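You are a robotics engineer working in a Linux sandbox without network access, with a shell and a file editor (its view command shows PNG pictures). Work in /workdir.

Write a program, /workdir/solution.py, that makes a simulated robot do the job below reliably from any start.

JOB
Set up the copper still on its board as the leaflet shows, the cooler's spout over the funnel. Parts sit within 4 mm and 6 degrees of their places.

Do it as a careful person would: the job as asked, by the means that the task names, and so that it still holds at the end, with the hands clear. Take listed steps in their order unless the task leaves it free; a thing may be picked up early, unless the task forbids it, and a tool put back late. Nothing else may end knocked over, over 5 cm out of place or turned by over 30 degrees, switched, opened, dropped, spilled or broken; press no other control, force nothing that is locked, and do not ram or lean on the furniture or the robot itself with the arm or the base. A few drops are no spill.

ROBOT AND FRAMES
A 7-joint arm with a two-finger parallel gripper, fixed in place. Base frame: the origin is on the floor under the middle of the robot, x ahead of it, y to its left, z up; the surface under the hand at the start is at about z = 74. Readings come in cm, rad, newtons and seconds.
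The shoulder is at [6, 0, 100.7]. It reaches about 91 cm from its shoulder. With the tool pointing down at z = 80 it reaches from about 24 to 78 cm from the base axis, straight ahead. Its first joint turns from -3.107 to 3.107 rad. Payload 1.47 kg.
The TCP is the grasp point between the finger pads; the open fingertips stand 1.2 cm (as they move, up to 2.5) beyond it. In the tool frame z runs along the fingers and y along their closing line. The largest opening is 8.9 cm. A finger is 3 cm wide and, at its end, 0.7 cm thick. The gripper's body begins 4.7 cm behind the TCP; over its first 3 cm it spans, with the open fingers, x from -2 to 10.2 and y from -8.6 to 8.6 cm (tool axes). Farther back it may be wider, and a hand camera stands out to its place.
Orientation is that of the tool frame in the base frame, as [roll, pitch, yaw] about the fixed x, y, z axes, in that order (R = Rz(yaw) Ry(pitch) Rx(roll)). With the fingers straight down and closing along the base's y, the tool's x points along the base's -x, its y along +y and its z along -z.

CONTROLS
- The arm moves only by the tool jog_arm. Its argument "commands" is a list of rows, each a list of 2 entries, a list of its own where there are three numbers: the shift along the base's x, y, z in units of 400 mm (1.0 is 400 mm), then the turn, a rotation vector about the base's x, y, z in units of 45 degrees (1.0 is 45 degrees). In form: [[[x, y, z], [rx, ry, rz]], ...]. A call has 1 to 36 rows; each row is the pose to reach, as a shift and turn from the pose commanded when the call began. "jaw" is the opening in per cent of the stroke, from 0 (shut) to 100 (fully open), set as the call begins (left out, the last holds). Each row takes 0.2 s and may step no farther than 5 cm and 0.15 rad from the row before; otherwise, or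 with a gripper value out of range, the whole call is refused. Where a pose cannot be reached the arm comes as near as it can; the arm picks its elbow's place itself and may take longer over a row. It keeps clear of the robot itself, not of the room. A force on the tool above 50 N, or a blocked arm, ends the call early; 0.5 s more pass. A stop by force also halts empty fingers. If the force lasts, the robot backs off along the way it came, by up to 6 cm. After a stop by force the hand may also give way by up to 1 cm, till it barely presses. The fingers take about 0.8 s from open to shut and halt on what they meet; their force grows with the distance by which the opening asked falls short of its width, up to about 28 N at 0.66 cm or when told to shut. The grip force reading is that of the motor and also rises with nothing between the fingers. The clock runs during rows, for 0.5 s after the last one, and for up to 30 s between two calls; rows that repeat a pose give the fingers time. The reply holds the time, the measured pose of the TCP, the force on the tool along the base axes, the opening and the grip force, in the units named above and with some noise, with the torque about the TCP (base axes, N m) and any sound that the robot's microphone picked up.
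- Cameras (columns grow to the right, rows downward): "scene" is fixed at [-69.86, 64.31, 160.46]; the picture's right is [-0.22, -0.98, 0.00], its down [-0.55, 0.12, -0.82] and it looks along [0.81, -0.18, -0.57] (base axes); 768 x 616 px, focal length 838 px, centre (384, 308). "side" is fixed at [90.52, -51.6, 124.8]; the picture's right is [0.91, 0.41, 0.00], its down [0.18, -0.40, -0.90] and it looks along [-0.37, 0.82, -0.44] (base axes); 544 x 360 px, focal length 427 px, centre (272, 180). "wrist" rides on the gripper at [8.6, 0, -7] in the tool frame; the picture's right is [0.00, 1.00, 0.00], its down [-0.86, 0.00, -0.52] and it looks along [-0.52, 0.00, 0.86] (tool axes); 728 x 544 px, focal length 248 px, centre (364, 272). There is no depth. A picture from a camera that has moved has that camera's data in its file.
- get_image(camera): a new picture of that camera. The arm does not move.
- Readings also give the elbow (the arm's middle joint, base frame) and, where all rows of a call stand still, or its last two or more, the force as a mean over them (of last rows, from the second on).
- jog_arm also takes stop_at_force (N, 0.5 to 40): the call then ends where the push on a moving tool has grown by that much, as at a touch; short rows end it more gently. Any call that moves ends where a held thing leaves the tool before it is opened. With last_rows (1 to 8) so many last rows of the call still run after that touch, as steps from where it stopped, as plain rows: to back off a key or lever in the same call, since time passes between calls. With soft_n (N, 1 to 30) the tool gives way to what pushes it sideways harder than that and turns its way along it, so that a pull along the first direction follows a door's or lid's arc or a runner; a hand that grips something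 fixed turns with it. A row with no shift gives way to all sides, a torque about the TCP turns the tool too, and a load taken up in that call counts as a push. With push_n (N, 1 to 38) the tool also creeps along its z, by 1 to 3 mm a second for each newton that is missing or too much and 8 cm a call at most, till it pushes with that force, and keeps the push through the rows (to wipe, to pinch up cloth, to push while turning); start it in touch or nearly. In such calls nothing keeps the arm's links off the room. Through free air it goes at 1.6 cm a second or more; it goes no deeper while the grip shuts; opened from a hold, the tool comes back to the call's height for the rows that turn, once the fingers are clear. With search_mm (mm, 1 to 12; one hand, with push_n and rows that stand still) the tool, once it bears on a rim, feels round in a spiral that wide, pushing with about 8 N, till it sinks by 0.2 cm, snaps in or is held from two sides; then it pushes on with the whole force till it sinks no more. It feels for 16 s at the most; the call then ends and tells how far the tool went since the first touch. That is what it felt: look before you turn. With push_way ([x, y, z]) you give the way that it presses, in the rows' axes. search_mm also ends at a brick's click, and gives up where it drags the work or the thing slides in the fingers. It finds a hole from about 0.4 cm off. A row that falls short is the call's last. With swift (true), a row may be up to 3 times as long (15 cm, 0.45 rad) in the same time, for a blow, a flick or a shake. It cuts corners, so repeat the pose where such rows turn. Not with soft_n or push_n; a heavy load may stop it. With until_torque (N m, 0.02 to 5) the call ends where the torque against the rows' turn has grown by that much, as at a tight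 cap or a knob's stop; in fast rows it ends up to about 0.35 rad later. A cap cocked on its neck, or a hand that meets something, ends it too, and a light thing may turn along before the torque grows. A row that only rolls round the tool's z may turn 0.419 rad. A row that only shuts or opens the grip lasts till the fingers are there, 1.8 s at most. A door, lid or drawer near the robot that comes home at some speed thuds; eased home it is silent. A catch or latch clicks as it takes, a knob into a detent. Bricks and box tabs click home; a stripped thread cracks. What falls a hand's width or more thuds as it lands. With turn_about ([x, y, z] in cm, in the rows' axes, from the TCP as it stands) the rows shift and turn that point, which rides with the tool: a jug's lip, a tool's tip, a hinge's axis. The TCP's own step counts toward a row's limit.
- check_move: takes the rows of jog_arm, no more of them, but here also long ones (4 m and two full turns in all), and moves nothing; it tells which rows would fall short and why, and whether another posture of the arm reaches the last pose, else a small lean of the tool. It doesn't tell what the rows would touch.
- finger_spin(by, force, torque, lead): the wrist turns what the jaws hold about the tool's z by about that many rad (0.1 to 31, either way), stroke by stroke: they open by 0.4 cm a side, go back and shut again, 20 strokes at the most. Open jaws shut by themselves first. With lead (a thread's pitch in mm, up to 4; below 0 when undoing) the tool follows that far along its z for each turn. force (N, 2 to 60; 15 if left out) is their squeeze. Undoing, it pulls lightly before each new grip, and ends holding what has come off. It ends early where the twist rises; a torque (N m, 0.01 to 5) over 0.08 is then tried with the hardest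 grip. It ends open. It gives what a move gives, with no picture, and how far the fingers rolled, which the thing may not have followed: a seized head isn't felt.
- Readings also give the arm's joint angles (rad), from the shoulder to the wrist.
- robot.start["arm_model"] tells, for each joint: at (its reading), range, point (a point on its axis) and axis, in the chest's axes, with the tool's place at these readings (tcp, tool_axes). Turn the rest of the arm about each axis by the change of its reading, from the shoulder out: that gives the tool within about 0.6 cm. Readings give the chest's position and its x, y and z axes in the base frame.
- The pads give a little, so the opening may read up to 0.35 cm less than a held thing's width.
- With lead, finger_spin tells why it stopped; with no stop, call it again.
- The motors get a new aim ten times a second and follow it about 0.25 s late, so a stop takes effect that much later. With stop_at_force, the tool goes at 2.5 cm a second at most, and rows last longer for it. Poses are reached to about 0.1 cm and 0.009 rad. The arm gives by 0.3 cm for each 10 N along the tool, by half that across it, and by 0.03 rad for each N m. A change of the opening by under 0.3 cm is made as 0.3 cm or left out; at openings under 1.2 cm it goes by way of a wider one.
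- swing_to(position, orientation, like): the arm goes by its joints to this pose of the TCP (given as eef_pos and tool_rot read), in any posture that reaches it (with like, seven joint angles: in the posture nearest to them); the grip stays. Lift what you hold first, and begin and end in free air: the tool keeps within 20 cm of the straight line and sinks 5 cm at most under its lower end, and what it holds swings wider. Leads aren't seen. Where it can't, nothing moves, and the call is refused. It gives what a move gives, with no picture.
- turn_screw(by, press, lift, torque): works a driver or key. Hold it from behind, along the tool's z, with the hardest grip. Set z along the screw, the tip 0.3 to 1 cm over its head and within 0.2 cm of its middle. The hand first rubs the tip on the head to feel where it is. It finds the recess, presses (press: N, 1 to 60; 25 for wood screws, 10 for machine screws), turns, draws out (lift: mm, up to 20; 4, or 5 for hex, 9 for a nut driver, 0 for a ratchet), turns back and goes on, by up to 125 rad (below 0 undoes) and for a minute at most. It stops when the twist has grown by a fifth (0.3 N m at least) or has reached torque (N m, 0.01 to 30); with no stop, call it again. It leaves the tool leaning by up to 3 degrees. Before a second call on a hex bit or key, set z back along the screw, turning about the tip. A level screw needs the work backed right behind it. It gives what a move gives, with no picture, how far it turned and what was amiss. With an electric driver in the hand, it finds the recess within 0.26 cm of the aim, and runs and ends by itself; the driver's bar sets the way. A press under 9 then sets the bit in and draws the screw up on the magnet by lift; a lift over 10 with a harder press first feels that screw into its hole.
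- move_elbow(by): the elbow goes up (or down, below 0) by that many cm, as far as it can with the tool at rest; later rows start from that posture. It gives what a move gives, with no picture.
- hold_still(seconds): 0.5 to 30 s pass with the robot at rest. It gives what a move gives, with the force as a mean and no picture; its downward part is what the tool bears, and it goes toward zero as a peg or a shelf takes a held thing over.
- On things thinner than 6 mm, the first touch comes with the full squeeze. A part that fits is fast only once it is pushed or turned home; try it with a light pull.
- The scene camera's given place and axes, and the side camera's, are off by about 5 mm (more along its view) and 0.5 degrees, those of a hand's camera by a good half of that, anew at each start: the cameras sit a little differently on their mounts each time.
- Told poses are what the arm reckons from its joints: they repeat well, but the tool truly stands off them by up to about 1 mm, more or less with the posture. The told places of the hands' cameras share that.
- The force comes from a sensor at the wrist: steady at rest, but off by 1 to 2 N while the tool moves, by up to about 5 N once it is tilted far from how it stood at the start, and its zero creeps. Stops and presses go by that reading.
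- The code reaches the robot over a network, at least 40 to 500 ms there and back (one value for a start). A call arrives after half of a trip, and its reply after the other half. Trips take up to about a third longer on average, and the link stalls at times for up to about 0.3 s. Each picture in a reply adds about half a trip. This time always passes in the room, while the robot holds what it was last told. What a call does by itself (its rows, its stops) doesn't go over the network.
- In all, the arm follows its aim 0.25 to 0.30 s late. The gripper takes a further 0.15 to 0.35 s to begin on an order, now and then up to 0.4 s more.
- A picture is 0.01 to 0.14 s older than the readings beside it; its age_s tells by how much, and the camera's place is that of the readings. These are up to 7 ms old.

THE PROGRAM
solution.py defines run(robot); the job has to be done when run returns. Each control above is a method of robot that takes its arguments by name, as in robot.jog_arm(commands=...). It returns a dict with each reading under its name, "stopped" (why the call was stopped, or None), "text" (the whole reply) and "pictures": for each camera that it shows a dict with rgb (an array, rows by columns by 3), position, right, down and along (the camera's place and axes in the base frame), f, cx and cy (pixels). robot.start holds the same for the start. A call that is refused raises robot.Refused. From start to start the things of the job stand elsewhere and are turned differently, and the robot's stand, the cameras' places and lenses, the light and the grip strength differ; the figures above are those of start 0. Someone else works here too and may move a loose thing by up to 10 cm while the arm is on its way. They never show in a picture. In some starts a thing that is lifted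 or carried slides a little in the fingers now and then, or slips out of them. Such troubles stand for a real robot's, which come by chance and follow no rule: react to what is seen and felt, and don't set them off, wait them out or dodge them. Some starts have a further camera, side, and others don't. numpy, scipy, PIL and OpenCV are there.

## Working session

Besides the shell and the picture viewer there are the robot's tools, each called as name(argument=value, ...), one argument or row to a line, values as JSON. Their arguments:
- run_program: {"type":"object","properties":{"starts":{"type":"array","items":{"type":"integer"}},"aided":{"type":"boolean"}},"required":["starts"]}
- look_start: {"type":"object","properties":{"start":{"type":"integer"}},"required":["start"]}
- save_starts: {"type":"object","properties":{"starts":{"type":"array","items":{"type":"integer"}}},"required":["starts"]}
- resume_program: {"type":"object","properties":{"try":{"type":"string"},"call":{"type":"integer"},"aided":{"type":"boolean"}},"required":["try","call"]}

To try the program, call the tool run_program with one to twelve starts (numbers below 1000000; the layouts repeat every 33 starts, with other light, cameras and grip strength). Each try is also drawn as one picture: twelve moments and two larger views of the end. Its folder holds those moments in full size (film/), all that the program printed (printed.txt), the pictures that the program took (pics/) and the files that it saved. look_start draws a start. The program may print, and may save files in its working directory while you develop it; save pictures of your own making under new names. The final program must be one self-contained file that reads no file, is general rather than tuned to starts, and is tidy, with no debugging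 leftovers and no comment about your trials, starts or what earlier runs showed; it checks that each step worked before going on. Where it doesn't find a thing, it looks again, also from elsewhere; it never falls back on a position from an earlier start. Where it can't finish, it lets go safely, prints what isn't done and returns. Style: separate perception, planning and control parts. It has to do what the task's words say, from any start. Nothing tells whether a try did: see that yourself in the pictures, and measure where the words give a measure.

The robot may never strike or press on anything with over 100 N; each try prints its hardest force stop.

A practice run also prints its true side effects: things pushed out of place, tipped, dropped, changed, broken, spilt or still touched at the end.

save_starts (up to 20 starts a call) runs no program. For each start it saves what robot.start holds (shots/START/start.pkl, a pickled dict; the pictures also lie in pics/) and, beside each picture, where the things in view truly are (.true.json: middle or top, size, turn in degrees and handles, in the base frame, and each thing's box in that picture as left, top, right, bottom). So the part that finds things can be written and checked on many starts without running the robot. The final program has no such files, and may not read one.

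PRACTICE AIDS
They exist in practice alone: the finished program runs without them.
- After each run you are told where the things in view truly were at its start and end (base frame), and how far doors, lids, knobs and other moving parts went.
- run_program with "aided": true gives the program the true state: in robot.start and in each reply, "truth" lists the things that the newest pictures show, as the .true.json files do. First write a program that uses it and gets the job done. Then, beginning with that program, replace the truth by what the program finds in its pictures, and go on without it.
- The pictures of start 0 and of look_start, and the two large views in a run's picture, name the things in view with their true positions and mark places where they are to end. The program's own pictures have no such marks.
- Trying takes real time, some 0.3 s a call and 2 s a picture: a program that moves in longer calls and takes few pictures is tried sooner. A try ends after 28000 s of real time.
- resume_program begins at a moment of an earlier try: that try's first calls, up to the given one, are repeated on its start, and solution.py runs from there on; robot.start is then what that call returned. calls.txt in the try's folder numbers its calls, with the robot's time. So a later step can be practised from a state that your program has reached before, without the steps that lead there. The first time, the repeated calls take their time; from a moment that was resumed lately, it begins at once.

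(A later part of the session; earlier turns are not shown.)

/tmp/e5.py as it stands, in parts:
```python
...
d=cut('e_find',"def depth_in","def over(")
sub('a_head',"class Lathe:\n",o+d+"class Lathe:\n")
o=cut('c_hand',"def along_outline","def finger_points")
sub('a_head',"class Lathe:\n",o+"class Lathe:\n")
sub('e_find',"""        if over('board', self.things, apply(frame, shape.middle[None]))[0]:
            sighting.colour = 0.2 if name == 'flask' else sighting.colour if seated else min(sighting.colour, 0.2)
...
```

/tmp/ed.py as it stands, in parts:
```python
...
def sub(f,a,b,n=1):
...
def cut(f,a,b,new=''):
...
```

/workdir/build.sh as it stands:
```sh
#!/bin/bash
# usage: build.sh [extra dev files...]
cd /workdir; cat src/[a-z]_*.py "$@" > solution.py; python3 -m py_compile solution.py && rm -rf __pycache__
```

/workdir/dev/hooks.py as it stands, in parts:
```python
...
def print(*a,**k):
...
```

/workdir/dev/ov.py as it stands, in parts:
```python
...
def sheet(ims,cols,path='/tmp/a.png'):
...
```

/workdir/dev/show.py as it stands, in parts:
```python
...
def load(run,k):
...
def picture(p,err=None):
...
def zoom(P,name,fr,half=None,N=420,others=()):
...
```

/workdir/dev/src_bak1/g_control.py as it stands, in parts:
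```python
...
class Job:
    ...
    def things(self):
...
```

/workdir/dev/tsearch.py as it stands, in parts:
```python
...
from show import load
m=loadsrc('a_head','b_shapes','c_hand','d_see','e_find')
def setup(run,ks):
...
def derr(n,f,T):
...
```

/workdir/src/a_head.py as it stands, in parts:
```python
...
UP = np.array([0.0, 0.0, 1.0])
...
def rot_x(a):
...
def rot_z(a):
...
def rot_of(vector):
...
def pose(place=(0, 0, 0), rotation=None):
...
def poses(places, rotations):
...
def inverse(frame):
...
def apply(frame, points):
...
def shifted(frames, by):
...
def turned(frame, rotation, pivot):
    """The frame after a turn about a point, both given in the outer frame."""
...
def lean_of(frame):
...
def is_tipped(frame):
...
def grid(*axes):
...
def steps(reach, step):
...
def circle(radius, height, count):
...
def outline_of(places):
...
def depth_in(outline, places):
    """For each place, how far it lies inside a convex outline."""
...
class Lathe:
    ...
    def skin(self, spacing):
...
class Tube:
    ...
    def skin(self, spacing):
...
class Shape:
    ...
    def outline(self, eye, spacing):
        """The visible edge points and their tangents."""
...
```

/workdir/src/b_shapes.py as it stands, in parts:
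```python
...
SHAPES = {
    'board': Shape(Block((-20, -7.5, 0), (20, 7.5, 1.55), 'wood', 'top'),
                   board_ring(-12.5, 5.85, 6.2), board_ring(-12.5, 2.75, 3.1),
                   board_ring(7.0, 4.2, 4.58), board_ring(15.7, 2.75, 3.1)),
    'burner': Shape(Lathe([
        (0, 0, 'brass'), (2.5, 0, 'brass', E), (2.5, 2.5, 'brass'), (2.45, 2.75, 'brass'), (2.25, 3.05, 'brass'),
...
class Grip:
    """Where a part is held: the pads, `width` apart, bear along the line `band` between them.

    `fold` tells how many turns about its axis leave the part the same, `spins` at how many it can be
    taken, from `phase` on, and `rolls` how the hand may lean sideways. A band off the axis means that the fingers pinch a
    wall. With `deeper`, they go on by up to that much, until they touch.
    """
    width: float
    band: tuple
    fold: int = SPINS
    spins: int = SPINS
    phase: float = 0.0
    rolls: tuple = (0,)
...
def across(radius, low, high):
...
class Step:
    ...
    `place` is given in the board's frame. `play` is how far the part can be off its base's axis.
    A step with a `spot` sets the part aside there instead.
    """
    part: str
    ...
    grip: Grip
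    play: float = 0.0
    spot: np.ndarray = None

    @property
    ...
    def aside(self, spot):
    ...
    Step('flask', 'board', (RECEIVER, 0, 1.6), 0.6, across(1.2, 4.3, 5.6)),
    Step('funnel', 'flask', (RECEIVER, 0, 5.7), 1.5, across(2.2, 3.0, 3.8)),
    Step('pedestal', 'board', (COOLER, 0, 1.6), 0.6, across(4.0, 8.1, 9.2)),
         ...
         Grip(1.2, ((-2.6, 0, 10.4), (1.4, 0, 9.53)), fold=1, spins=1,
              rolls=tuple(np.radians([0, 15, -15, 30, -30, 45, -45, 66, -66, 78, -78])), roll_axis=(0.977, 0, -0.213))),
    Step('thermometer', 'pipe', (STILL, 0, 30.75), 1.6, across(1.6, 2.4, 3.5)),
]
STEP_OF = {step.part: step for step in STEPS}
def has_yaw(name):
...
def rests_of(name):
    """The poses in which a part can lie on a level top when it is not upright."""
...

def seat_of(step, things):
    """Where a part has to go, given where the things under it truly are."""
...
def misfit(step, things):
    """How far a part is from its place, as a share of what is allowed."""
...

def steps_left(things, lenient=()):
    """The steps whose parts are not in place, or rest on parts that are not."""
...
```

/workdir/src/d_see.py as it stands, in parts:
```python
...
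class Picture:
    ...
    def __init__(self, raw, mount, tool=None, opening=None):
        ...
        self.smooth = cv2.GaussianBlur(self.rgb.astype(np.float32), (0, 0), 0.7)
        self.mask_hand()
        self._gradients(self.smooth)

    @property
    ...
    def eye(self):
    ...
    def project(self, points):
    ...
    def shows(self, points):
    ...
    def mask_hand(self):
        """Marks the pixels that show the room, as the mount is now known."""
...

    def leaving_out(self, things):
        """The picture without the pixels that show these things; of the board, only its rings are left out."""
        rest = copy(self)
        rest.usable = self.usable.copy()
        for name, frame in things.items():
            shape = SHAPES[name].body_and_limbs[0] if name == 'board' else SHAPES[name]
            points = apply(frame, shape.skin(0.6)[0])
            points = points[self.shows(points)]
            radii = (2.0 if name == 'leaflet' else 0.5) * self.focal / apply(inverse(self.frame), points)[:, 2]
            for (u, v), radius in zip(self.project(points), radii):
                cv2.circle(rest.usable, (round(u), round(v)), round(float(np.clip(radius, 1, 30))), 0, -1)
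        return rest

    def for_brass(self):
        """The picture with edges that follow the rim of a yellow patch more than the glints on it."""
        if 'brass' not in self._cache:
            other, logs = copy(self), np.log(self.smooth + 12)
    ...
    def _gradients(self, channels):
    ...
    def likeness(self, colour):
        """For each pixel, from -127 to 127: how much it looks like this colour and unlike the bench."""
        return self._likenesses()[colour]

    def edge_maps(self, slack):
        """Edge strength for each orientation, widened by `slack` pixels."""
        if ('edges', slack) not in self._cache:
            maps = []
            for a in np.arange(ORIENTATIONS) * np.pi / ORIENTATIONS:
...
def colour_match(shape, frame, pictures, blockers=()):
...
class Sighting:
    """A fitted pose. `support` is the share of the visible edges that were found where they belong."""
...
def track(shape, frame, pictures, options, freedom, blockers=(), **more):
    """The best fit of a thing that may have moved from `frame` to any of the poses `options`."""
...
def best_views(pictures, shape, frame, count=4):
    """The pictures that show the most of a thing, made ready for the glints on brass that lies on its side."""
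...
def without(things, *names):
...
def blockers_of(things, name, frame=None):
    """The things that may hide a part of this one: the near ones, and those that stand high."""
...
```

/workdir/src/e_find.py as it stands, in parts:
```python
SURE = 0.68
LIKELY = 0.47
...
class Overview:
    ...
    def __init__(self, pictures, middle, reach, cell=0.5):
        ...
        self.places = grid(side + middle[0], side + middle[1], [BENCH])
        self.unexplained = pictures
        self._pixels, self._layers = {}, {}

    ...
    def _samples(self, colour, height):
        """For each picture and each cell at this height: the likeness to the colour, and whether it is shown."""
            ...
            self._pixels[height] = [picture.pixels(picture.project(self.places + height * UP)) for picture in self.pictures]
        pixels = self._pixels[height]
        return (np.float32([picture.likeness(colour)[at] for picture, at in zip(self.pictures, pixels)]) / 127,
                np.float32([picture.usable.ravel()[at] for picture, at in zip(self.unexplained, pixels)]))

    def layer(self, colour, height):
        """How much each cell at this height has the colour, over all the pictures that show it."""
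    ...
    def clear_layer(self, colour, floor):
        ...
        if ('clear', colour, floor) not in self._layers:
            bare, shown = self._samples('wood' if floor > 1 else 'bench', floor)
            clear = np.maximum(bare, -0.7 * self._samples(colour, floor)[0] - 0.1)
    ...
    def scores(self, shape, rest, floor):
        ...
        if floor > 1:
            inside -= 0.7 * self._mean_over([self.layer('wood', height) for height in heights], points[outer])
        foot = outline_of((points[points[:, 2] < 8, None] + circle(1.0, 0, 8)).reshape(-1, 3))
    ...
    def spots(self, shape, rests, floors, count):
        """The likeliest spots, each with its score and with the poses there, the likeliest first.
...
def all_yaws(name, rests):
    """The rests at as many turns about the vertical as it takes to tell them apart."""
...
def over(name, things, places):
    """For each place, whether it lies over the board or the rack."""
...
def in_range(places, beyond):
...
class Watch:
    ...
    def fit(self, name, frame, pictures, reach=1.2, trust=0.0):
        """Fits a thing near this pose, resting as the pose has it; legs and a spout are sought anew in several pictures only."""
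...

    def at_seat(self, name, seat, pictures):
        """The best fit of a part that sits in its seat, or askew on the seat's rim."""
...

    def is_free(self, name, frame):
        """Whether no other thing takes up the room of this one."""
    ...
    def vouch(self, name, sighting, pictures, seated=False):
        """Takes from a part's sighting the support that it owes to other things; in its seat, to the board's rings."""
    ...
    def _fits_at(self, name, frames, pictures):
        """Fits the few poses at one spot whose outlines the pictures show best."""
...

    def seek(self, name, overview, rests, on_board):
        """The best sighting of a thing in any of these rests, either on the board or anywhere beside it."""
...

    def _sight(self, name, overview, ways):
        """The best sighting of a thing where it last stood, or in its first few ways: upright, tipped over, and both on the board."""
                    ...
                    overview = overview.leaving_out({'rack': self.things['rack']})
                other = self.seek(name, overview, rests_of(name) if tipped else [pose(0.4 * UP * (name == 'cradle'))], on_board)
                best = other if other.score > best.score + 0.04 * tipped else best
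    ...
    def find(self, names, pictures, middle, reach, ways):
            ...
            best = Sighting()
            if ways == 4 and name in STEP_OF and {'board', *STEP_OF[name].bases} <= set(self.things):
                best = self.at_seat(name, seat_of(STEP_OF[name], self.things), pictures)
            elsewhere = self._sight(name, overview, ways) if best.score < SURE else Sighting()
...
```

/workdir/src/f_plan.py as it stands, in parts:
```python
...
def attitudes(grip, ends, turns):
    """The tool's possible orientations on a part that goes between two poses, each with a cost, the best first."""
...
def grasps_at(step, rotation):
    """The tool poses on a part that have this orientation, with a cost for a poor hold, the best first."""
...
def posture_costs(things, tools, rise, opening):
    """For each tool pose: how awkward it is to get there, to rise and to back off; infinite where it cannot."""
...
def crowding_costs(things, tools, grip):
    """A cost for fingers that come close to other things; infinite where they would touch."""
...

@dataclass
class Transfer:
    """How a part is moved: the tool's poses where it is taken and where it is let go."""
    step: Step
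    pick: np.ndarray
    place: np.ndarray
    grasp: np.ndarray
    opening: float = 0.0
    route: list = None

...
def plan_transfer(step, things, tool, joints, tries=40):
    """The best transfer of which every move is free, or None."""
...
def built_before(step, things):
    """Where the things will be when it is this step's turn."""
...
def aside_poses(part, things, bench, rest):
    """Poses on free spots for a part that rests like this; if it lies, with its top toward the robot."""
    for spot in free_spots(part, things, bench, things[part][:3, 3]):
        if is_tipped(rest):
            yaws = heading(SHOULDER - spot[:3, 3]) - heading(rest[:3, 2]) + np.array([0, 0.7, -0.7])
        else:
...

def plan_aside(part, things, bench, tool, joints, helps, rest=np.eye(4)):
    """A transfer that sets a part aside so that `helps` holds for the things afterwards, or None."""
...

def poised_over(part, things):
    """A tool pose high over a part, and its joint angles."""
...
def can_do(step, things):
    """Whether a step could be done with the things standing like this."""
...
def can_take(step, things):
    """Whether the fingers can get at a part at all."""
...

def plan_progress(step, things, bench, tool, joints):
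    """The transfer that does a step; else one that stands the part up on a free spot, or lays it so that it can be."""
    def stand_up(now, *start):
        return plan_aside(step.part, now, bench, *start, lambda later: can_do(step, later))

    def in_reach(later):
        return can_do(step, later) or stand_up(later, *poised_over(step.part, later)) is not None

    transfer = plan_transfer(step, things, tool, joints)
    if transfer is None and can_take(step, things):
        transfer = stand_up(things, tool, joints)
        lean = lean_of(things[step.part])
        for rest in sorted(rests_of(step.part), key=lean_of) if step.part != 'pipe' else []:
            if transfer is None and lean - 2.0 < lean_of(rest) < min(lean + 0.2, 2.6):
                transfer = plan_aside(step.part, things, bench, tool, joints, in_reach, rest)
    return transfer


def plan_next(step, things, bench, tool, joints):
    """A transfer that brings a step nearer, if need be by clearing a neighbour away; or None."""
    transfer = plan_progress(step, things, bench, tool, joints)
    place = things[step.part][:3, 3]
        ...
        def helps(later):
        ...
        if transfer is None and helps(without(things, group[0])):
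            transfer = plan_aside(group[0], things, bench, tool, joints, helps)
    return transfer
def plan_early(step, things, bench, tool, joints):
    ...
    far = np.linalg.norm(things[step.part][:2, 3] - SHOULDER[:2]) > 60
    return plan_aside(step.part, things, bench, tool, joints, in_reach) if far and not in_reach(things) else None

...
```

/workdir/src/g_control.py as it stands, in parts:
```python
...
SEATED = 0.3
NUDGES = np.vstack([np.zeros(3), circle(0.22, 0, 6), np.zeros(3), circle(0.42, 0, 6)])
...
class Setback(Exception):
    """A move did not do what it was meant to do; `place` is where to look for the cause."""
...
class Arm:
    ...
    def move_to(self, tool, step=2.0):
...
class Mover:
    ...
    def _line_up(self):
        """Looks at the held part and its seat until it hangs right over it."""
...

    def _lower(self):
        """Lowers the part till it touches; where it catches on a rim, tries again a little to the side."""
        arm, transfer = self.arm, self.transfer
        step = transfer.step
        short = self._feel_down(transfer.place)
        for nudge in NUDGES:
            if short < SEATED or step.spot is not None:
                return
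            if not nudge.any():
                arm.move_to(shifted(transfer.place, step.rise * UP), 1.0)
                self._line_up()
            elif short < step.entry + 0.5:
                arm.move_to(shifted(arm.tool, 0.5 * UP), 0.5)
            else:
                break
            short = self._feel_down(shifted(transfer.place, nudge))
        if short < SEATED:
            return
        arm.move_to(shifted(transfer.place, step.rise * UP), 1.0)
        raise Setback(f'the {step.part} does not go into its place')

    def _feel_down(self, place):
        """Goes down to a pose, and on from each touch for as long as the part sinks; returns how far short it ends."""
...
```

View /tmp/a.png

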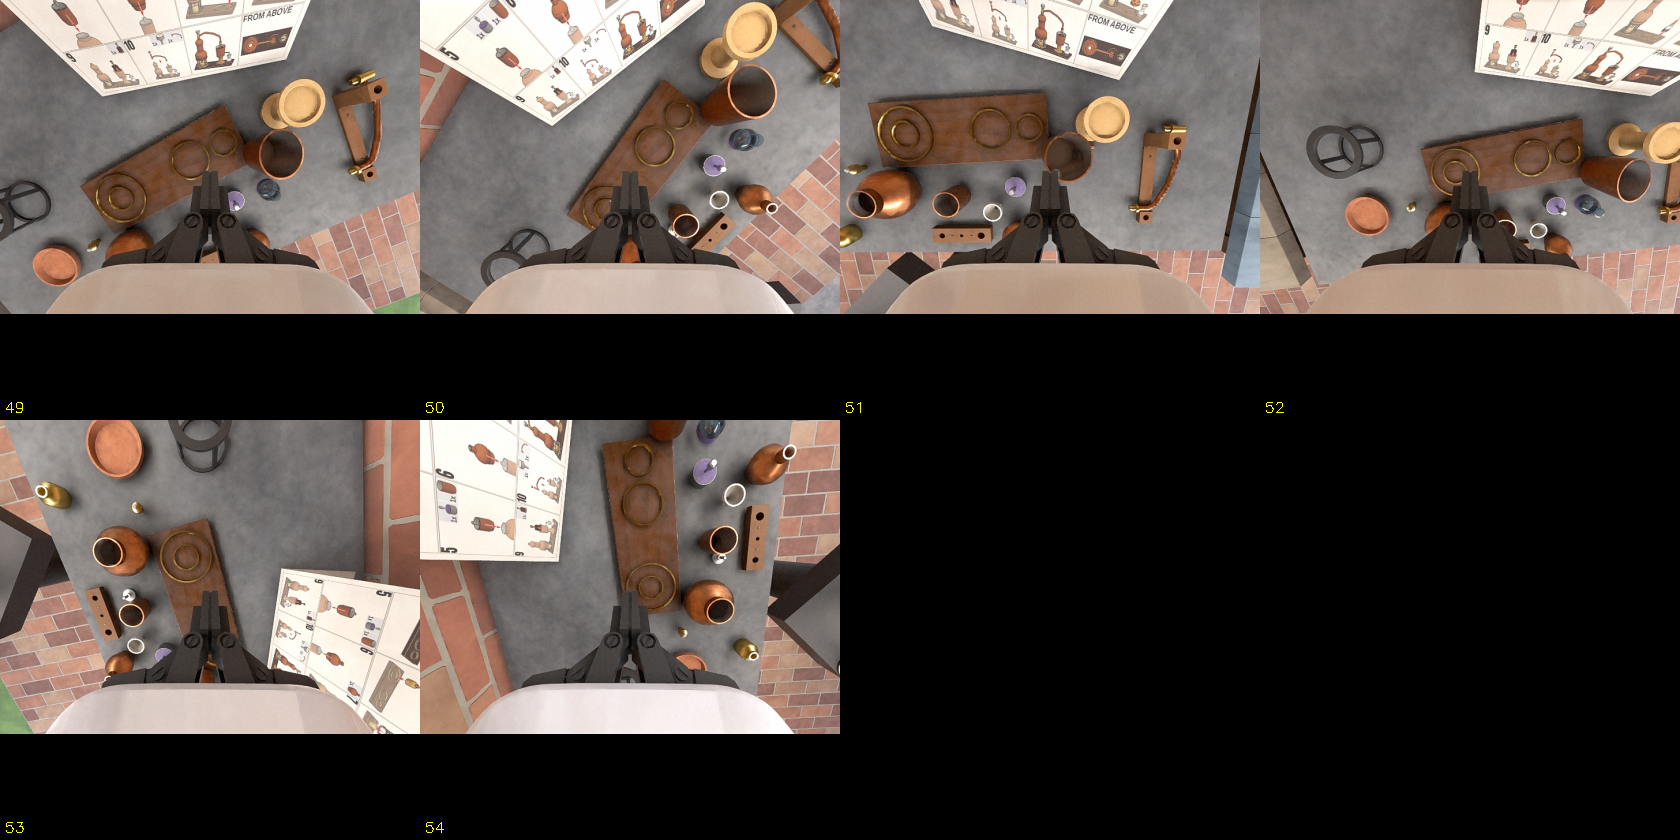

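```bash
cd /workdir/dev; export OMP_NUM_THREADS=1; cat ed.py; cat > /tmp/q.py <<'E'
import sys;sys.path.insert(0,'/workdir/dev')
from tsearch import *
from show import zoom
from ov import sheet
w,P,T=setup('020_start113',[49,50,51]);f=load('020_start113',52)['things']['bucket']
s=w.fit('bucket',f,P,.2);print(s.support,s.colour,s.count);s=w.vouch('bucket',s,P);print(s.support,s.colour,s.count, {n:derr(n,f,T) for n,f in w.things.items()})
sheet([zoom(p,'bucket',s.frame,9,others=m.blockers_of(w.things,'bucket',f)) for p in P],3)
E
python3 /tmp/q.py
```

```text
import re
def sub(f,a,b,n=1):
    p='/workdir/src/'+f+'.py';s=open(p).read()
    assert s.count(a)>=1,(f,a[:60])
    assert n==0 or s.count(a)==n,(f,a[:60],s.count(a))
    open(p,'w').write(s.replace(a,b))
def cut(f,a,b,new=''):
    "replace from the start of a up to (not incl.) b"
    p='/workdir/src/'+f+'.py';s=open(p).read();i=s.index(a);j=s.index(b,i) if b else len(s)
    open(p,'w').write(s[:i]+new+s[j:]);return s[i:j]
0.4 0.64708118381754 333
0.4 0.2 333 {'board': 0.1, 'leaflet': -1, 'pedestal': 0.1, 'stand': 0.0, 'cradle': -1, 'helmet': 0.1, 'column': 0.0, 'burner': 0.1, 'basket': 0.1, 'flask': 0.3, 'rack': -1, 'wick': 0.1, 'funnel': 0.1, 'thermometer': 0.1, 'pipe': 0.1, 'pot': 0.0, 'dish': 0.0}
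```

View /tmp/a.png

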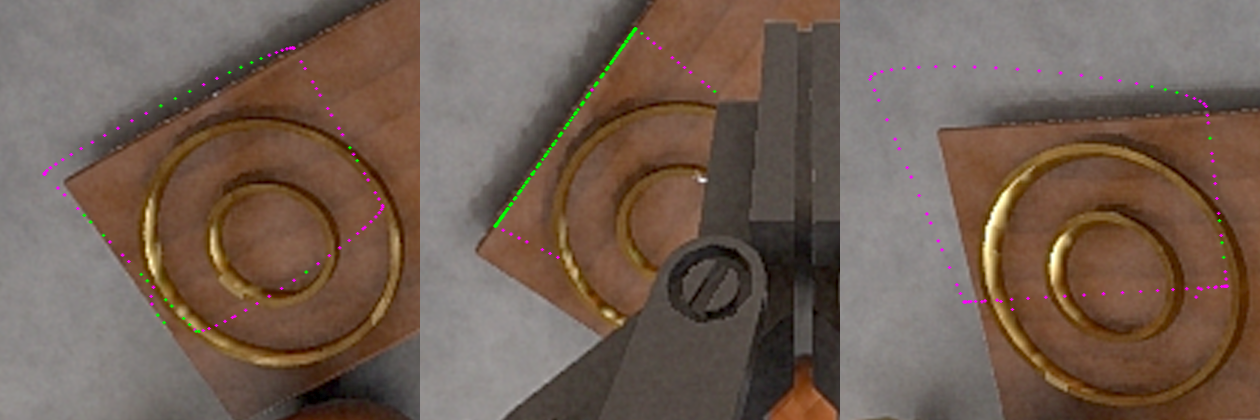

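```bash
cd /workdir/dev; export OMP_NUM_THREADS=1; cp -r ../src src_bak4; cat > /tmp/e.py <<'E'
import sys;sys.path.insert(0,'/workdir/dev')
from ed import *
cut('d_see','    def leaving_out(self, things):','    def for_brass','''    def leaving_out(self, things):
        """The picture without the pixels that show these things; of the board, only its rings and edges go."""
        rest = copy(self)
        rest.usable = self.usable.copy()
        for name, frame in things.items():
            points = apply(frame, SHAPES[name].skin(0.6)[0])
            if name == 'board':
                rest.board = cv2.fillConvexPoly(0 * self.usable, np.int32(outline_of(self.project(points))), 1)
                points = apply(frame, SHAPES[name].outline(apply(inverse(frame), self.eye), 0.3)[0])
            points = points[self.shows(points)]
            radii = (2.0 if name == 'leaflet' else 0.5) * self.focal / apply(inverse(self.frame), points)[:, 2]
            for (u, v), radius in zip(self.project(points), radii):
                cv2.circle(rest.usable, (round(u), round(v)), round(float(np.clip(radius, 1, 30))), 0, -1)
        return rest

''')
sub('d_see','''        self.mask_hand()
        self._gradients(self.smooth)
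''','''        self.board = np.zeros(self.rgb.shape[:2], np.uint8)
        self.mask_hand()
        self._gradients(self.smooth)
''')
sub('d_see','''        """For each pixel, from -127 to 127: how much it looks like this colour and unlike the bench."""
''','''        """For each pixel, from -127 to 127: how much it looks like this colour and unlike the bench.

        The colour 'ground' is that of the board where the board is known to be, and else that of the bench.
        """
        if colour == 'ground':
            return np.where(self.board.ravel(), self.likeness('wood'), self.likeness('bench'))
''')
sub('e_find','''        self.unexplained = pictures
''','''        self.unexplained = pictures
''')
sub('e_find','''        pixels = self._pixels[height]
        return (np.float32([picture.likeness(colour)[at] for picture, at in zip(self.pictures, pixels)]) / 127,
                np.float32([picture.usable.ravel()[at] for picture, at in zip(self.unexplained, pixels)]))
''','''        pairs = list(zip(self.unexplained, self._pixels[height]))
        return (np.float32([picture.likeness(colour)[at] for picture, at in pairs]) / 127,
                np.float32([picture.usable.ravel()[at] for picture, at in pairs]))
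''')
sub('e_find',"self._samples('wood' if floor > 1 else 'bench', floor)","self._samples('ground' if floor > 1 else 'bench', floor)")
sub('e_find',"[self.layer('wood', height) for height in heights]","[self.layer('ground', height) for height in heights]")
cut('e_find','    def at_seat(self','    def is_free','''    def askew(self, name, frame, pictures, pivot, shifts):
        """The best fit of a part that is tilted out of a pose about a pivot, and shifted."""
        shape, blockers = SHAPES[name], blockers_of(self.things, name, frame)
        tilts = [turned(frame, rot_of([x, y, 0]), pivot) for x, y in grid(steps(0.36, 0.12), steps(0.36, 0.12))]
        pictures = best_views(pictures, shape, frame)
        sighting = track(shape, frame, pictures, np.vstack([shifted(tilted, shifts) for tilted in tilts]),
                         [0.3, 0.3, 0.3, 0.08, 0.08, 0.05 * (has_yaw(name) or is_tipped(frame))], blockers)
        sighting.colour = colour_match(shape, sighting.frame, pictures, blockers)
        return sighting

    def at_seat(self, name, seat, pictures):
        """The best fit of a part that sits in its seat, or askew on the seat's rim."""
        level = self.vouch(name, self.fit(name, seat, pictures, 0.4, 0.08), pictures, True)
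        if level.score > SURE:
            return level
        shifts = grid(steps(0.8, 0.4), steps(0.8, 0.4), np.arange(0, 1.7, 0.4))
        askew = self.vouch(name, self.askew(name, seat, pictures, seat[:3, 3], shifts), pictures, True)
        return askew if askew.score > max(level.score + 0.12, LIKELY) else level

    def propped(self, name, frame, pictures):
        """The best fit of a part near this pose that leans on something."""
        shifts = grid(steps(1.6, 0.4), steps(1.6, 0.4), np.arange(-0.4, 1.3, 0.4))
        leaning = self.askew(name, frame, pictures, apply(frame, SHAPES[name].middle), shifts)
        return self.fit(name, leaning.frame, pictures, 0.4)

''')
cut('e_find','    def seek(self','    def _sight','''    def seek(self, name, overview, rests, on_board, leaning):
        """The best sighting of a thing in any of these rests, either on the board or anywhere beside it."""
        shape, places = SHAPES[name], overview.places
        floors = np.where(on_board, 1.55, 0.4 * over('rack', self.things, places))
        floors[(over('board', self.things, places) != on_board) | ~in_range(places, 0.6 * shape.size)
               | (depth_in(self.field, places) < -1)] = np.nan
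        best, top = Sighting(), -1
        count = 5 if shape.size > 4 else 14 if len(rests) == 1 else 8
        for rank, (score, frames) in enumerate(overview.spots(shape, all_yaws(name, rests), floors, count)):
            top = max(top, score)
            if score < top - (0.05 if best.score > SURE else 0.3):
                break
            fits = self._fits_at(name, frames, overview.pictures)
            if leaning and rank < 2 and max(fit.score for fit in [best, *fits]) < SURE:
                fits.append(self.propped(name, max(fits, key=lambda fit: fit.score).frame, overview.pictures))
            for sighting in fits:
                if sighting.score > best.score and self.is_free(name, sighting.frame):
                    best = max(best, self.vouch(name, sighting, overview.pictures), key=lambda each: each.score)
        return best

''')
sub('e_find',"""[pose(0.4 * UP * (name == 'cradle'))], on_board)""","""[pose(0.4 * UP * (name == 'cradle'))], on_board,
                                  ways == 4 and name in STEP_OF)""")
sub('e_find',"""            if ways == 4 and name in STEP_OF and {'board', *STEP_OF[name].bases} <= set(self.things):
""","""            if ways == 4 and name in STEP_OF and has_seat(STEP_OF[name], self.things):
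""")
sub('b_shapes','''def steps_left(''','''def has_seat(step, things):
    """Whether all that bears a part is about in its place."""
    return 'board' in things and all(base == 'board' or misfit(STEP_OF[base], things) < 3 for base in step.bases)


def steps_left(''')
E
python3 /tmp/e.py; python3 tsearch.py 020_start112 39,40,41 basket 56.3,-12.8 26;python3 tsearch.py 020_start113 49,50,51 bucket 66,15 26;python3 tsearch.py 020_start112 9,10,11 thermometer 46.9,-18.7 26
```

```text
gone [] [('basket', [56.5, -33.1, 78.1], 90)]
   seek basket (1, False) sc 0.22 sup 0.32 n 101 err 40.6 ('lean 0/90', array([64.2,  6.7, 74. ])) 6s
   seek basket (3, False) sc 0.38 sup 0.30 n 128 err 24.6 ('lean 120/90', array([ 41.7, -14.1,  77.4])) 9s
   seek basket (1, True) sc 0.16 sup 0.39 n 207 err 0.9 ('lean 20/90', array([ 56. , -31.7,  76. ])) 4s
   seek basket (3, True) sc 0.75 sup 0.79 n 195 err 0.1 ('lean 88/90', array([ 56.4, -30.1,  77.9])) 4s
{'basket': (0.67, 0.1)}
gone [] [('bucket', [75.0, 9.0, 78.9], 13)]
   seek bucket (1, False) sc 0.63 sup 0.45 n 584 err 0.6 ('lean 13/13', array([72.4, 11. , 75.2])) 9s
   seek bucket (3, False) sc 0.48 sup 0.33 n 445 err 1.6 ('lean 87/13', array([72.4, 13.8, 78.3])) 23s
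   seek bucket (1, True) sc 0.63 sup 0.45 n 583 err 0.6 ('lean 13/13', array([72.4, 11. , 75.2])) 12s
   seek bucket (3, True) sc 0.36 sup 0.30 n 441 err 36.6 ('lean 86/13', array([52.9, 35.5, 79.4])) 35s
{'bucket': (0.63, 0.6)}
gone ['basket'] [('thermometer', [47.8, -8.4, 75.7], 180)]
   seek thermometer (1, False) sc 0.39 sup 0.41 n 155 err 1.0 ('lean 0/180', array([48.2, -9.3, 74. ])) 4s
   seek thermometer (3, False) sc 0.56 sup 0.40 n 170 err 2.8 ('lean 87/180', array([ 43.7, -10. ,  75.4])) 9s
   seek thermometer (1, True) sc 0.38 sup 0.38 n 162 err 1.6 ('lean 19/180', array([ 48.3, -10. ,  75.1])) 4s
   seek thermometer (3, True) sc 0.68 sup 0.59 n 133 err 1.1 ('lean 158/180', array([48. , -9.5, 78.3])) 3s
{'thermometer': (0.67, 1.1)}
```

```bash
cd /workdir/dev; export OMP_NUM_THREADS=1; cat t14.py t13.py | head -60; cat tplan.py
```

```text
from t13 import *
def chain(W,st,bench,tool,q,tag=''):
    W=dict(W);out=[];T0=time.time()
    for _ in range(6):
        t=time.time();tr=m.plan_next(st,W,bench,tool,q)
        if tr is None: out.append('FAIL(%ds)'%(time.time()-t));break
        sl=lambda T:round(np.degrees(np.arccos(-T[2,2])))
        out.append('%s%s->lean%d hand %d/%d (%ds)'%(tr.step.part,'' if tr.step.spot is None else '-aside',np.degrees(m.lean_of(tr.goal)),sl(tr.pick),sl(tr.place),time.time()-t))
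        W[tr.step.part]=tr.goal;tool,q=m.poised_over(tr.step.part,W)
        if tr.step is st: break
    print(tag,' | '.join(out),flush=True)
if __name__=='__main__':
  for run in ('018_start100','018_start111'):
    p=load(run,10);chain(p['things'],m.STEP_OF['wick'],p['bench'],m.pose(p['tcp'],p['R']),p['q'],run)
import sys,time;sys.path.insert(0,'/workdir/dev')
from ov import *
np.set_printoptions(suppress=True,linewidth=200,precision=2)
m=loadsrc('a_head','b_shapes','c_hand','d_see','e_find','f_plan')
def load(run,k):
    return pickle.load(open(glob.glob(f'/workdir/runs/{run}*')[0]+f'/p{k:03d}.pkl','rb'))
if __name__=='__main__':
  for run in ('018_start100','018_start111'):
    p=load(run,10);W=p['things'];st=m.STEP_OF['wick'];f=W['wick']
    print(run,'axis',f[:3,2],'polar',m.heading(f[:3,3]-m.SHOULDER),np.linalg.norm(f[:2,3]-m.SHOULDER[:2]),{n:round(float(m.SHAPES[n].distance(m.apply(m.inverse(g),m.apply(f,m.SHAPES['wick'].skin(.3)[0]))).min()),1) for n,g in W.items() if np.linalg.norm(g[:2,3]-f[:2,3])<16})
    for oth in (m.without(W,'wick'),m.without(W,'wick','column'),{k:W[k] for k in ('board','burner')}):
      out=[]
      for c,rot in m.attitudes(st.grip):
        g,hc=m.grasps_at(st,rot);tilt=round(np.degrees(np.arctan2(rot[0,2],-rot[2,2])))
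        if not len(g): out.append('%d:-'%tilt);continue
        turns=m.poses(np.zeros((24,3)),[m.rot_z(a) for a in 2*np.pi*np.arange(24)/24]);r=[]
        for fr,h in ((f,3),(m.seat_of(st,W),st.rise)):
            tools=fr@turns@g[:,None];pc=m.posture_costs(oth,tools[0],h,2.2);cc=m.crowding_costs(oth,tools,st.grip)
            r.append('%d/%d'%(np.isfinite(pc).sum(),np.isfinite(cc+pc).sum()))
        out.append('%d:%s'%(tilt,','.join(r)))
      print(len(oth),*out)
import sys,time;sys.path.insert(0,'/workdir/dev')
from ov import *
from tr import frames
np.set_printoptions(suppress=True,linewidth=200,precision=2)
m=loadsrc('a_head','b_shapes','c_hand','d_see','e_find','f_plan')
import os;ONLY=os.environ.get("ONLY")
for s in map(int,sys.argv[1:]):
    F=frames(m,truth(s).values());F['cradle']=F['pipe'].copy()
    for n in F:
        if m.lean_of(F[n])>0.1: F[n]=m.pose([*F[n][:2,3],74])
    pts=np.array([f[:3,3] for f in F.values()]);bench=m.outline_of((pts[:,None]+m.circle(6,0,8)).reshape(-1,3))
    b=F['board'];az=m.heading(b[:3,3]-m.SHOULDER);tool=m.from_polar([az,48,106,0,0,-.5]);q=m.usual_joints(tool[None])[0][0]
    out=[];T0=time.time()
    def do(tr):
        global tool,q
        F[tr.step.part]=tr.goal;tool=m.backed_off(tr.place,7);q=m.usual_joints(tool[None])[0][0]
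        th=np.degrees(np.arccos(-tr.grasp[2,2]))*(1 if tr.grasp[2,0]>-1e-6 else -1)
        if abs(th)>1 or tr.step.spot is not None: out.append('%s%s:%d'%(tr.step.part[:4],'-ASIDE' if tr.step.spot is not None else '',round(th)))
    for st in m.STEPS[::-1] if not ONLY else []:
        tr=m.plan_early(st,F,bench,tool,q) if st.part in F else None
        if tr: do(tr)
    out.append('(%d)'%(time.time()-T0))
    for st in m.STEPS:
        if ONLY and st.part not in ONLY: F[st.part]=b@m.pose(st.place);continue
        if st.part not in F: out.append(st.part+':absent');F[st.part]=b@m.pose(st.place);continue
        for _ in range(4):
            tr=m.plan_next(st,F,bench,tool,q)
            if tr is None: out.append(st.part+':FAIL');F[st.part]=b@m.pose(st.place);break
            do(tr)
            if tr.step is st: break
    print(s,round(time.time()-T0),' '.join(out),flush=True)
```

```bash
cd /workdir/dev; export OMP_NUM_THREADS=1; cat > /tmp/e.py <<'E'
import sys;sys.path.insert(0,'/workdir/dev')
from ed import *
cut('b_shapes','@dataclass\nclass Grip','    width: float','''@dataclass
class Grip:
    """Where a part is held: the pads, `width` apart, bear along the line `band` between them.

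    `fold` tells how many turns about its axis leave the part the same, `spins` at how many it can
    be taken, from `phase` on, and `rolls` how the hand may lean sideways. A band off the axis means
    that the fingers pinch a wall. With `deeper`, they go on by up to that much, until they touch.
    """
''')
sub('b_shapes','''    A step with a `spot` sets the part aside there instead.
''','''    `spare` is a second grip, for a part that has fallen over. A step with a `spot` sets the part
    aside there instead.
''')
sub('b_shapes','''    play: float = 0.0
''','''    play: float = 0.0
    spare: Grip = None
''')
sub('b_shapes',"1.5, across(2.2, 3.0, 3.8)),","1.5, across(2.2, 3.0, 3.8), spare=across(0.82, 0, 1.5)),")
sub('b_shapes',"1.6, across(1.6, 2.4, 3.5)),","1.6, across(1.6, 2.4, 3.5), spare=across(0.38, 0, 1.6)),")
sub('b_shapes',"""45, -45, 66, -66, 78, -78])), roll_axis=(0.977, 0, -0.213))),""","""45, -45])), roll_axis=(0.977, 0, -0.213)),
         spare=Grip(1.2, ((0, -9.75, 2.2), (0, -9.73, 4.5)), fold=1, spins=1, phase=np.pi / 2)),""")
cut('f_plan','def plan_aside','def poised_over','''def plan_aside(step, things, bench, tool, joints, helps, rest=np.eye(4)):
    """A transfer that sets a part aside so that `helps` holds for the things afterwards, or None."""
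    for goal in aside_poses(step.part, things, bench, rest):
        transfer = plan_transfer(step.aside(goal), things, tool, joints, 12)
        if transfer is not None and helps({**things, step.part: goal}):
            return transfer
    return None


''')
cut('f_plan','def plan_progress','def plan_next','''def plan_progress(step, things, bench, tool, joints):
    """The transfer that does a step; else one that stands the part up on a free spot, or lays it so that it can be."""
    def stand_up(holder, now, *start):
        return plan_aside(holder, now, bench, *start, lambda later: can_do(step, later))

    def in_reach(later):
        return can_do(step, later) or stand_up(step, later, *poised_over(step.part, later)) is not None

    frame = things[step.part]
    rests = [rest for rest in sorted(rests_of(step.part), key=lean_of) + [on_side(step.part)]
             if lean_of(frame) - 2.0 < lean_of(rest) < min(lean_of(frame) + 0.2, 2.6) and step.part != 'pipe']
    transfer = None
    for holder in [step] + [replace(step, grip=step.spare)] * (step.spare is not None and is_tipped(frame)):
        if transfer is None and can_take(holder, things):
            transfer = plan_transfer(holder, things, tool, joints) or stand_up(holder, things, tool, joints)
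            for rest in rests:
                transfer = transfer or plan_aside(holder, things, bench, tool, joints, in_reach, rest)
    return transfer


''')
sub('f_plan',"plan_aside(group[0], things","plan_aside(STEP_OF[group[0]], things")
sub('f_plan',"plan_aside(step.part, things, bench, tool, joints, in_reach) if far","plan_aside(step, things, bench, tool, joints, in_reach) if far")
sub('b_shapes','''def seat_of(''','''def on_side(name):
    """The pose of a part that is laid down with its axis level."""
    return pose(-SHAPES[name].skin(0.25)[0][:, 1].min() * UP, rot_x(np.pi / 2))


def seat_of(''')
sub('e_find',"step.part != 'pipe'\n        loose","step.part != 'pipe' or step.grip.pinch\n        loose")
E
python3 /tmp/e.py; sed -i 's/if tr.step is st: break/if tr.step.part==st.part and tr.step.spot is None: break/' t14.py tplan.py;  (python3 t16.py 020_start112 1 thermometer funnel pipe > /tmp/o1 &  python3 t16.py 020_start113 2 thermometer funnel pipe > /tmp/o2; wait; cat /tmp/o1 /tmp/o2)
```

```text
funnel lean 64 r42: funnel->lean0 hand 28/38 (7s)
funnel lean 180 r40: funnel-aside->lean90 hand 75/21 (18s) | funnel->lean0 hand 37/68 (1s)
pipe lean 92 r68: FAIL(2s)
pipe lean 92 r57: FAIL(2s)
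thermometer lean 64 r30: thermometer->lean0 hand 4/68 (2s)
thermometer lean 180 r39: thermometer-aside->lean90 hand 75/15 (41s) | thermometer->lean0 hand 12/78 (3s)
thermometer lean 90 r38: thermometer->lean0 hand 19/78 (2s)
funnel lean 64 r50: funnel->lean0 hand 12/52 (2s)
funnel lean 180 r58: funnel-aside->lean90 hand 75/21 (15s) | funnel->lean0 hand 45/45 (2s)
pipe lean 92 r71: pipe->lean0 hand 24/68 (2s)
pipe lean 92 r68: FAIL(1s)
thermometer lean 64 r46: thermometer->lean0 hand 4/60 (2s)
thermometer lean 180 r42: thermometer-aside->lean90 hand 75/15 (47s) | thermometer->lean0 hand 12/78 (2s)
thermometer lean 90 r48: thermometer->lean0 hand 12/78 (4s)
```

```bash
cd /workdir/dev; export OMP_NUM_THREADS=1; cat > /tmp/q.py <<'E'
import sys;sys.path.insert(0,'/workdir/dev')
from t14 import *
from dataclasses import replace
def diag(st,W):
    oth=m.without(W,st.part);grip=st.grip;ends=((W[st.part],3),(m.seat_of(st,W),st.rise))
    turns=m.poses(np.zeros((grip.spins,3)),[m.rot_z(a) for a in 2*np.pi*np.arange(grip.spins)/grip.spins]);out=[]
    for c,rot in m.attitudes(grip,[e[0] for e in ends],turns):
        g,hc=m.grasps_at(st,rot);tilt=round(np.degrees(np.arctan2(rot[0,2],-rot[2,2])))
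        if not len(g): out.append('%d:-'%tilt);continue
        r=[]
        for fr,h in ends:
            tools=fr@turns@g[:,None];pc=m.posture_costs(oth,tools[0],h,grip.width);cc=m.crowding_costs(oth,tools,grip)
            r.append('%d/%d/%d'%(np.isfinite(pc).sum(),np.isfinite(cc).sum(),np.isfinite(cc+pc).sum()))
        out.append('%d(c%.1f h%.1f n%d):%s'%(tilt,c,hc[0],len(g),','.join(r)))
    print(st.part,*out,sep='\n  ')
p=load('020_start113',24);W=p['things'];st=m.STEP_OF['thermometer'];h=replace(st,grip=st.spare)
print(m.lean_of(W['thermometer']))
diag(h.aside(next(m.aside_poses('thermometer',W,p['bench'],m.on_side('thermometer')))),W)
p=load('020_start112',99);W=p['things'];st=m.STEP_OF['pipe'];h=replace(st,grip=st.spare);W=m.built_before(st,W)
print(W['pipe'],W['cradle'])
diag(h,W);diag(h.aside(W['cradle']),W)
E
python3 /tmp/q.py
```

```text
3.141592653589793
thermometer
  135(c0.9 h0.0 n7):0/6/0,0/7/0
  -135(c0.9 h0.0 n7):12/6/1,0/7/0
  120(c0.9 h0.2 n7):0/0/0,0/0/0
  -120(c0.9 h0.2 n7):6/0/0,0/0/0
  150(c0.9 h0.1 n13):17/19/2,0/17/0
  -150(c0.9 h0.1 n13):21/19/19,0/17/0
  105(c1.1 h0.2 n15):0/8/0,0/8/0
  -105(c1.1 h0.2 n15):0/8/0,0/8/0
  165(c1.1 h0.0 n20):20/24/6,0/24/0
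[[ -0.96  -0.02   0.29  41.92]
 [  0.28   0.12   0.95 -81.43]
 [ -0.05   0.99  -0.11  75.8 ]
 [  0.     0.     0.     1.  ]] [[ -1.    -0.01  -0.    42.29]
 [  0.01  -1.    -0.   -65.82]
 [ -0.    -0.     1.    74.39]
 [  0.     0.     0.     1.  ]]
pipe
  -45:-
  -45:-
  -60(c1.0 h0.2 n3):1/0/0,0/3/0
  -60(c1.0 h0.2 n3):1/0/0,0/3/0
  -30:-
  -30:-
  -68(c1.0 h0.4 n2):1/0/0,0/2/0
  -68(c1.0 h0.4 n2):1/0/0,0/2/0
  -20:-
  -20:-
  -78(c1.1 h0.0 n6):0/0/0,0/6/0
  -78(c1.1 h0.0 n6):0/0/0,0/6/0
pipe
  -45:-
  -45:-
  -60(c1.0 h0.2 n3):1/0/0,0/3/0
  -60(c1.0 h0.2 n3):1/0/0,0/3/0
  -30:-
  -30:-
  -68(c1.0 h0.4 n2):1/0/0,0/2/0
  -68(c1.0 h0.4 n2):1/0/0,0/2/0
  -20:-
  -20:-
  -78(c1.1 h0.0 n6):0/0/0,0/5/0
  -78(c1.1 h0.0 n6):0/0/0,0/5/0
```

```bash
cd /workdir/dev; export OMP_NUM_THREADS=1; cat > /tmp/e.py <<'E'
import sys;sys.path.insert(0,'/workdir/dev')
from ed import *
sub('f_plan',"np.array([0, 0.7, -0.7])","np.array([0, 0.8, -0.8, 1.5, -1.5])")
sub('f_plan',"if it lies, with its top toward the robot.","if it lies, with its top not away from the robot.")
cut('g_control','    def _lower(self):','    def _feel_down','''    def _lower(self):
        """Lowers the part till it touches; where it catches on a rim, tries again a little to the side."""
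        arm, transfer = self.arm, self.transfer
        step = transfer.step
        short = self._feel_down(transfer.place)
        for nudge in NUDGES if step.spot is None or step.part == 'pipe' else []:
            if short < SEATED or (nudge.any() and short > step.entry + 0.5):
                break
            if nudge.any():
                arm.move_to(shifted(arm.tool, 0.5 * UP), 0.5)
            else:
                arm.move_to(shifted(transfer.place, step.rise * UP), 1.0)
                self._line_up()
            short = self._feel_down(shifted(transfer.place, nudge))
        if short >= SEATED and step.spot is None:
            arm.move_to(shifted(transfer.place, step.rise * UP), 1.0)
            raise Setback(f'the {step.part} does not go into its place')

''')
E
python3 /tmp/e.py; (python3 t16.py 020_start112 3 thermometer funnel  > /tmp/o1 &  python3 t16.py 020_start113 4 thermometer funnel > /tmp/o2; wait; cat /tmp/o1 /tmp/o2); cat t2.py
```

```text
funnel lean 64 r39: funnel->lean0 hand 19/45 (2s)
funnel lean 180 r38: funnel-aside->lean90 hand 75/33 (34s) | funnel->lean0 hand 30/60 (2s)
thermometer lean 64 r32: thermometer->lean0 hand 12/52 (3s)
thermometer lean 180 r38: thermometer-aside->lean90 hand 30/61 (72s) | thermometer->lean0 hand 12/78 (2s)
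thermometer lean 90 r41: thermometer->lean0 hand 12/78 (3s)
funnel lean 64 r52: funnel->lean0 hand 4/68 (2s)
funnel lean 180 r55: funnel-aside->lean90 hand 60/30 (27s) | funnel->lean0 hand 22/68 (2s)
thermometer lean 64 r53: thermometer->lean0 hand 4/60 (5s)
thermometer lean 180 r43: thermometer-aside->lean90 hand 75/15 (68s) | thermometer->lean0 hand 12/78 (2s)
thermometer lean 90 r30: thermometer->lean0 hand 12/78 (8s)
from data import *
import time
m=loadsrc('a_head','b_shapes','c_hand','d_see','e_find')
def derr(n,f,T):
    if n=='cradle': n='pipe'
    if n not in T: return -1
    t=T[n];return round(float(np.linalg.norm(m.apply(f,[2.3*(n=='bucket'),0,t['size'][2]/2])-t['centre'])),1)
V='-v' in sys.argv
def log(w,n,b):
    global t
    L=sorted(getattr(w,"last",[]),key=lambda x:-x.score);w.last=[]
    if b.frame is None: print('  ',n,'none');return
    e=derr(n,b.frame,T);rival=[x for x in L if np.linalg.norm(m.apply(x.frame,m.SHAPES[n].middle)-m.apply(b.frame,m.SHAPES[n].middle))>3][:1]
    if V or b.score<.45 or e>1.2 or m.lean_of(b.frame)>.1 or (rival and rival[0].score>b.score-.2) or time.time()-t>25:
        print('  %-11s %.0fs'%(n,time.time()-t),' | '.join('%.2f s%.2f c%.2f k%.2f e%s l%.0f'%(x.score,x.support,x.colour,getattr(x,'coarse',0),derr(n,x.frame,T),np.degrees(m.lean_of(x.frame))) for x in [b]+[x for x in L if x is not b][:1]+rival))
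    t=time.time()
_fa=m.Watch._fits_at
def fa(w,*a):
    r=_fa(w,*a);w.last=getattr(w,'last',[])+r;return r
m.Watch._fits_at=fa
_si=m.Watch._sight
def si(w,n,*a):
    r=_si(w,n,*a);log(w,n,r);return r
m.Watch._sight=si
for r in RUNS:
    if not any(a in r for a in sys.argv[1:]): continue
    st,mt,P,F,T=survey(m,r);t0=t=time.time();print(r[-11:])
    w=m.Watch(np.eye(4),st['pictures']['wrist']);w.mount=mt
    az=m.heading(F['board'][:3,3]-m.SHOULDER);mid=m.SHOULDER+55*np.array([np.cos(az),np.sin(az),0])
    w.find_all(P,mid)
    print(' ->','%.0fs'%(time.time()-t0),'missing',w.missing,'bad',{n:derr(n,f,T) for n,f in w.things.items() if derr(n,f,T)>.35},mt.error[:3],np.degrees(mt.error[3:]),' '.join('%s%.0f'%(n[:3],100*v) for n,v in w.certainty.items()),flush=True)
    ims=[]
    for p in P[:6]:
        im=gamma(p.rgb,.8).copy()
        for n,f in w.things.items():
            for u,v in p.project(m.visible_edges(p,m.SHAPES[n],f)[0]): cv2.circle(im,(int(u),int(v)),int(n=='leaflet')*2,(0,255,0),-1)
        for u,v in p.project(np.c_[(o:=np.vstack([m.along_outline(w.bench,2),m.along_outline(w.field,1)])),0*o[:,0]+74]).clip(-9,999): cv2.circle(im,(int(u),int(v)),1,(255,255,0),-1)
        ims.append(im)
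    sheet(ims[:4],2,'/tmp/%s.png'%r.split('/')[-1])
```

```bash
cd /workdir/dev; export OMP_NUM_THREADS=1; (timeout 560 python3 t2.py 016_ 017_ > /tmp/o1 2>&1 &  timeout 560 python3 tplan.py $(seq 0 32) > /tmp/o2 2>&1; wait; grep -A1 "^ ->\|Error" /tmp/o1 | grep -v "^--" | cut -c1-250; cat /tmp/o2)
```

```text
 -> 73s missing [] bad {} [ 0.11 -0.11 -0.76] [0.06 0.12 0.06] boa104 lea112 ped110 dis109 pot89 buc107 sta96 cra99 pip94 hel92 coi88 col99 bur87 bas91 fla91 rac118 fun104 the78 wic88
016_start11
 -> 66s missing [] bad {} [-0.15 -0.44 -0.03] [-0.13 -0.31 -0.06] boa99 lea94 ped105 dis111 pot88 buc98 sta101 cra91 pip95 hel88 coi84 col97 bur80 bas87 fla92 rac119 fun102 the92 wic89
/016_start3
 -> 68s missing [] bad {} [-0.    0.11 -0.08] [ 0.03  0.29 -0.1 ] boa104 lea118 ped111 dis113 pot92 buc110 sta100 cra95 pip102 hel103 coi85 col100 bur90 bas87 fla90 rac118 fun114 the90 wic103
/016_start7
 -> 59s missing [] bad {} [-0.02  0.11 -0.27] [-0.14  0.26 -0.02] boa97 lea110 ped103 dis109 pot94 buc100 sta99 cra95 pip99 hel92 coi88 col90 bur91 bas88 fla83 rac114 fun98 the85 wic82
/017_start1
 -> 71s missing [] bad {} [-0.25  0.28 -0.34] [-0.24  0.15  0.28] boa95 lea104 ped102 dis105 pot81 buc88 sta77 cra86 pip81 hel78 coi78 col84 bur74 bas83 fla75 rac114 fun90 the95 wic67
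017_start17
 -> 63s missing [] bad {} [-0.    0.1  -0.29] [-0.23 -0.06  0.12] boa95 lea98 ped100 dis106 pot95 buc104 sta95 cra86 pip93 hel89 coi91 col95 bur84 bas94 fla93 rac111 fun67 the82 wic81
017_start32
 -> 54s missing [] bad {} [-0.18 -0.43 -0.24] [0.34 0.38 0.19] boa94 lea99 ped100 dis105 pot84 buc88 sta94 cra83 pip89 hel78 coi76 col80 bur81 bas79 fla86 rac109 fun95 the85 wic92
/017_start4
 -> 55s missing [] bad {} [-0.02  0.16  0.14] [ 0.03  0.3  -0.21] boa106 lea110 ped106 dis110 pot93 buc106 sta96 cra87 pip100 hel100 coi90 col100 bur91 bas88 fla90 rac117 fun109 the85 wic101
0 22 (5) stan:30 dish:27 bask:10 helm:10 pede:10 buck:5 pipe:10 ther:10
1 21 (2) wick:10 stan:3 dish:27 bask:10 pede:30 buck:5 pipe:18
2 23 (3) stan:10 dish:27 bask:10 flas:10 funn:10 pede:38 buck:5 coil:10 pipe:31 ther:10
3 29 (9) stan:3 dish:27 bask:10 helm:10 flas:10 funn:10 pede:52 buck:5 coil:20 pipe:42 ther:10
4 35 (5) burn:20 wick:10 stan:10 dish:27 pot:20 colu:20 bask:38 helm:38 funn:10 pede:38 buck:5 coil:20 pipe:47 ther:30
5 28 (6) stan:3 dish:27 bask:10 pede:10 buck:5
6 27 (2) stan:3 dish:27 bask:10 pede:10 buck:5 pipe:15
7 26 (3) stan:3 dish:27 bask:20 pede:30 buck:5 pipe:18
8 26 (6) stan:3 dish:27 bask:10 buck:5
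9 21 (4) stan:3 dish:27 colu:10 bask:10 helm:10 flas:10 funn:10 pede:45 buck:5 coil:10 pipe:25 ther:20
10 17 (1) stan:3 dish:27 bask:20 pede:30 buck:5 pipe:18
11 19 (2) stan:10 dish:27 bask:10 flas:10 funn:10 pede:38 buck:5 coil:10 pipe:31 ther:10
12 23 (3) wick:10 stan:20 dish:27 pot:10 colu:10 bask:10 helm:10 flas:10 funn:10 pede:45 buck:5 coil:20 pipe:31 ther:20
13 17 (1) stan:3 dish:27 bask:20 pede:20 buck:5 pipe:15
14 17 (2) stan:3 dish:27 bask:20 pede:20 buck:5 coil:10 pipe:18 ther:10
15 15 (1) stan:3 dish:27 bask:10 buck:5 pipe:15
16 16 (2) stan:3 dish:27 bask:10 helm:10 flas:10 pede:30 buck:5 pipe:15 ther:10
17 23 (2) stan:3 dish:27 bask:20 funn:-10 pede:10 buck:5 coil:30 pipe:10
18 23 (5) stan:3 dish:27 bask:10 pede:20 buck:5 coil:20 pipe:46
19 18 (2) stan:3 dish:27 bask:10 pede:30 buck:5 pipe:15
20 19 (1) stan:3 dish:27 bask:10 pede:30 buck:5 coil:10 pipe:15 ther:10
21 16 (2) stan:3 dish:27 pede:10 buck:5
22 18 (3) burn:10 stan:20 dish:27 bask:10 helm:10 pede:20 buck:5 coil:10 pipe:18 ther:10
23 19 (2) stan:3 dish:27 bask:10 flas:10 funn:-10 buck:5 pipe:-10
24 16 (1) stan:3 dish:27 bask:20 pede:10 buck:5 coil:10
```

```bash
cd /workdir; ./build.sh dev/hooks.py
```

```text
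(no output)
```

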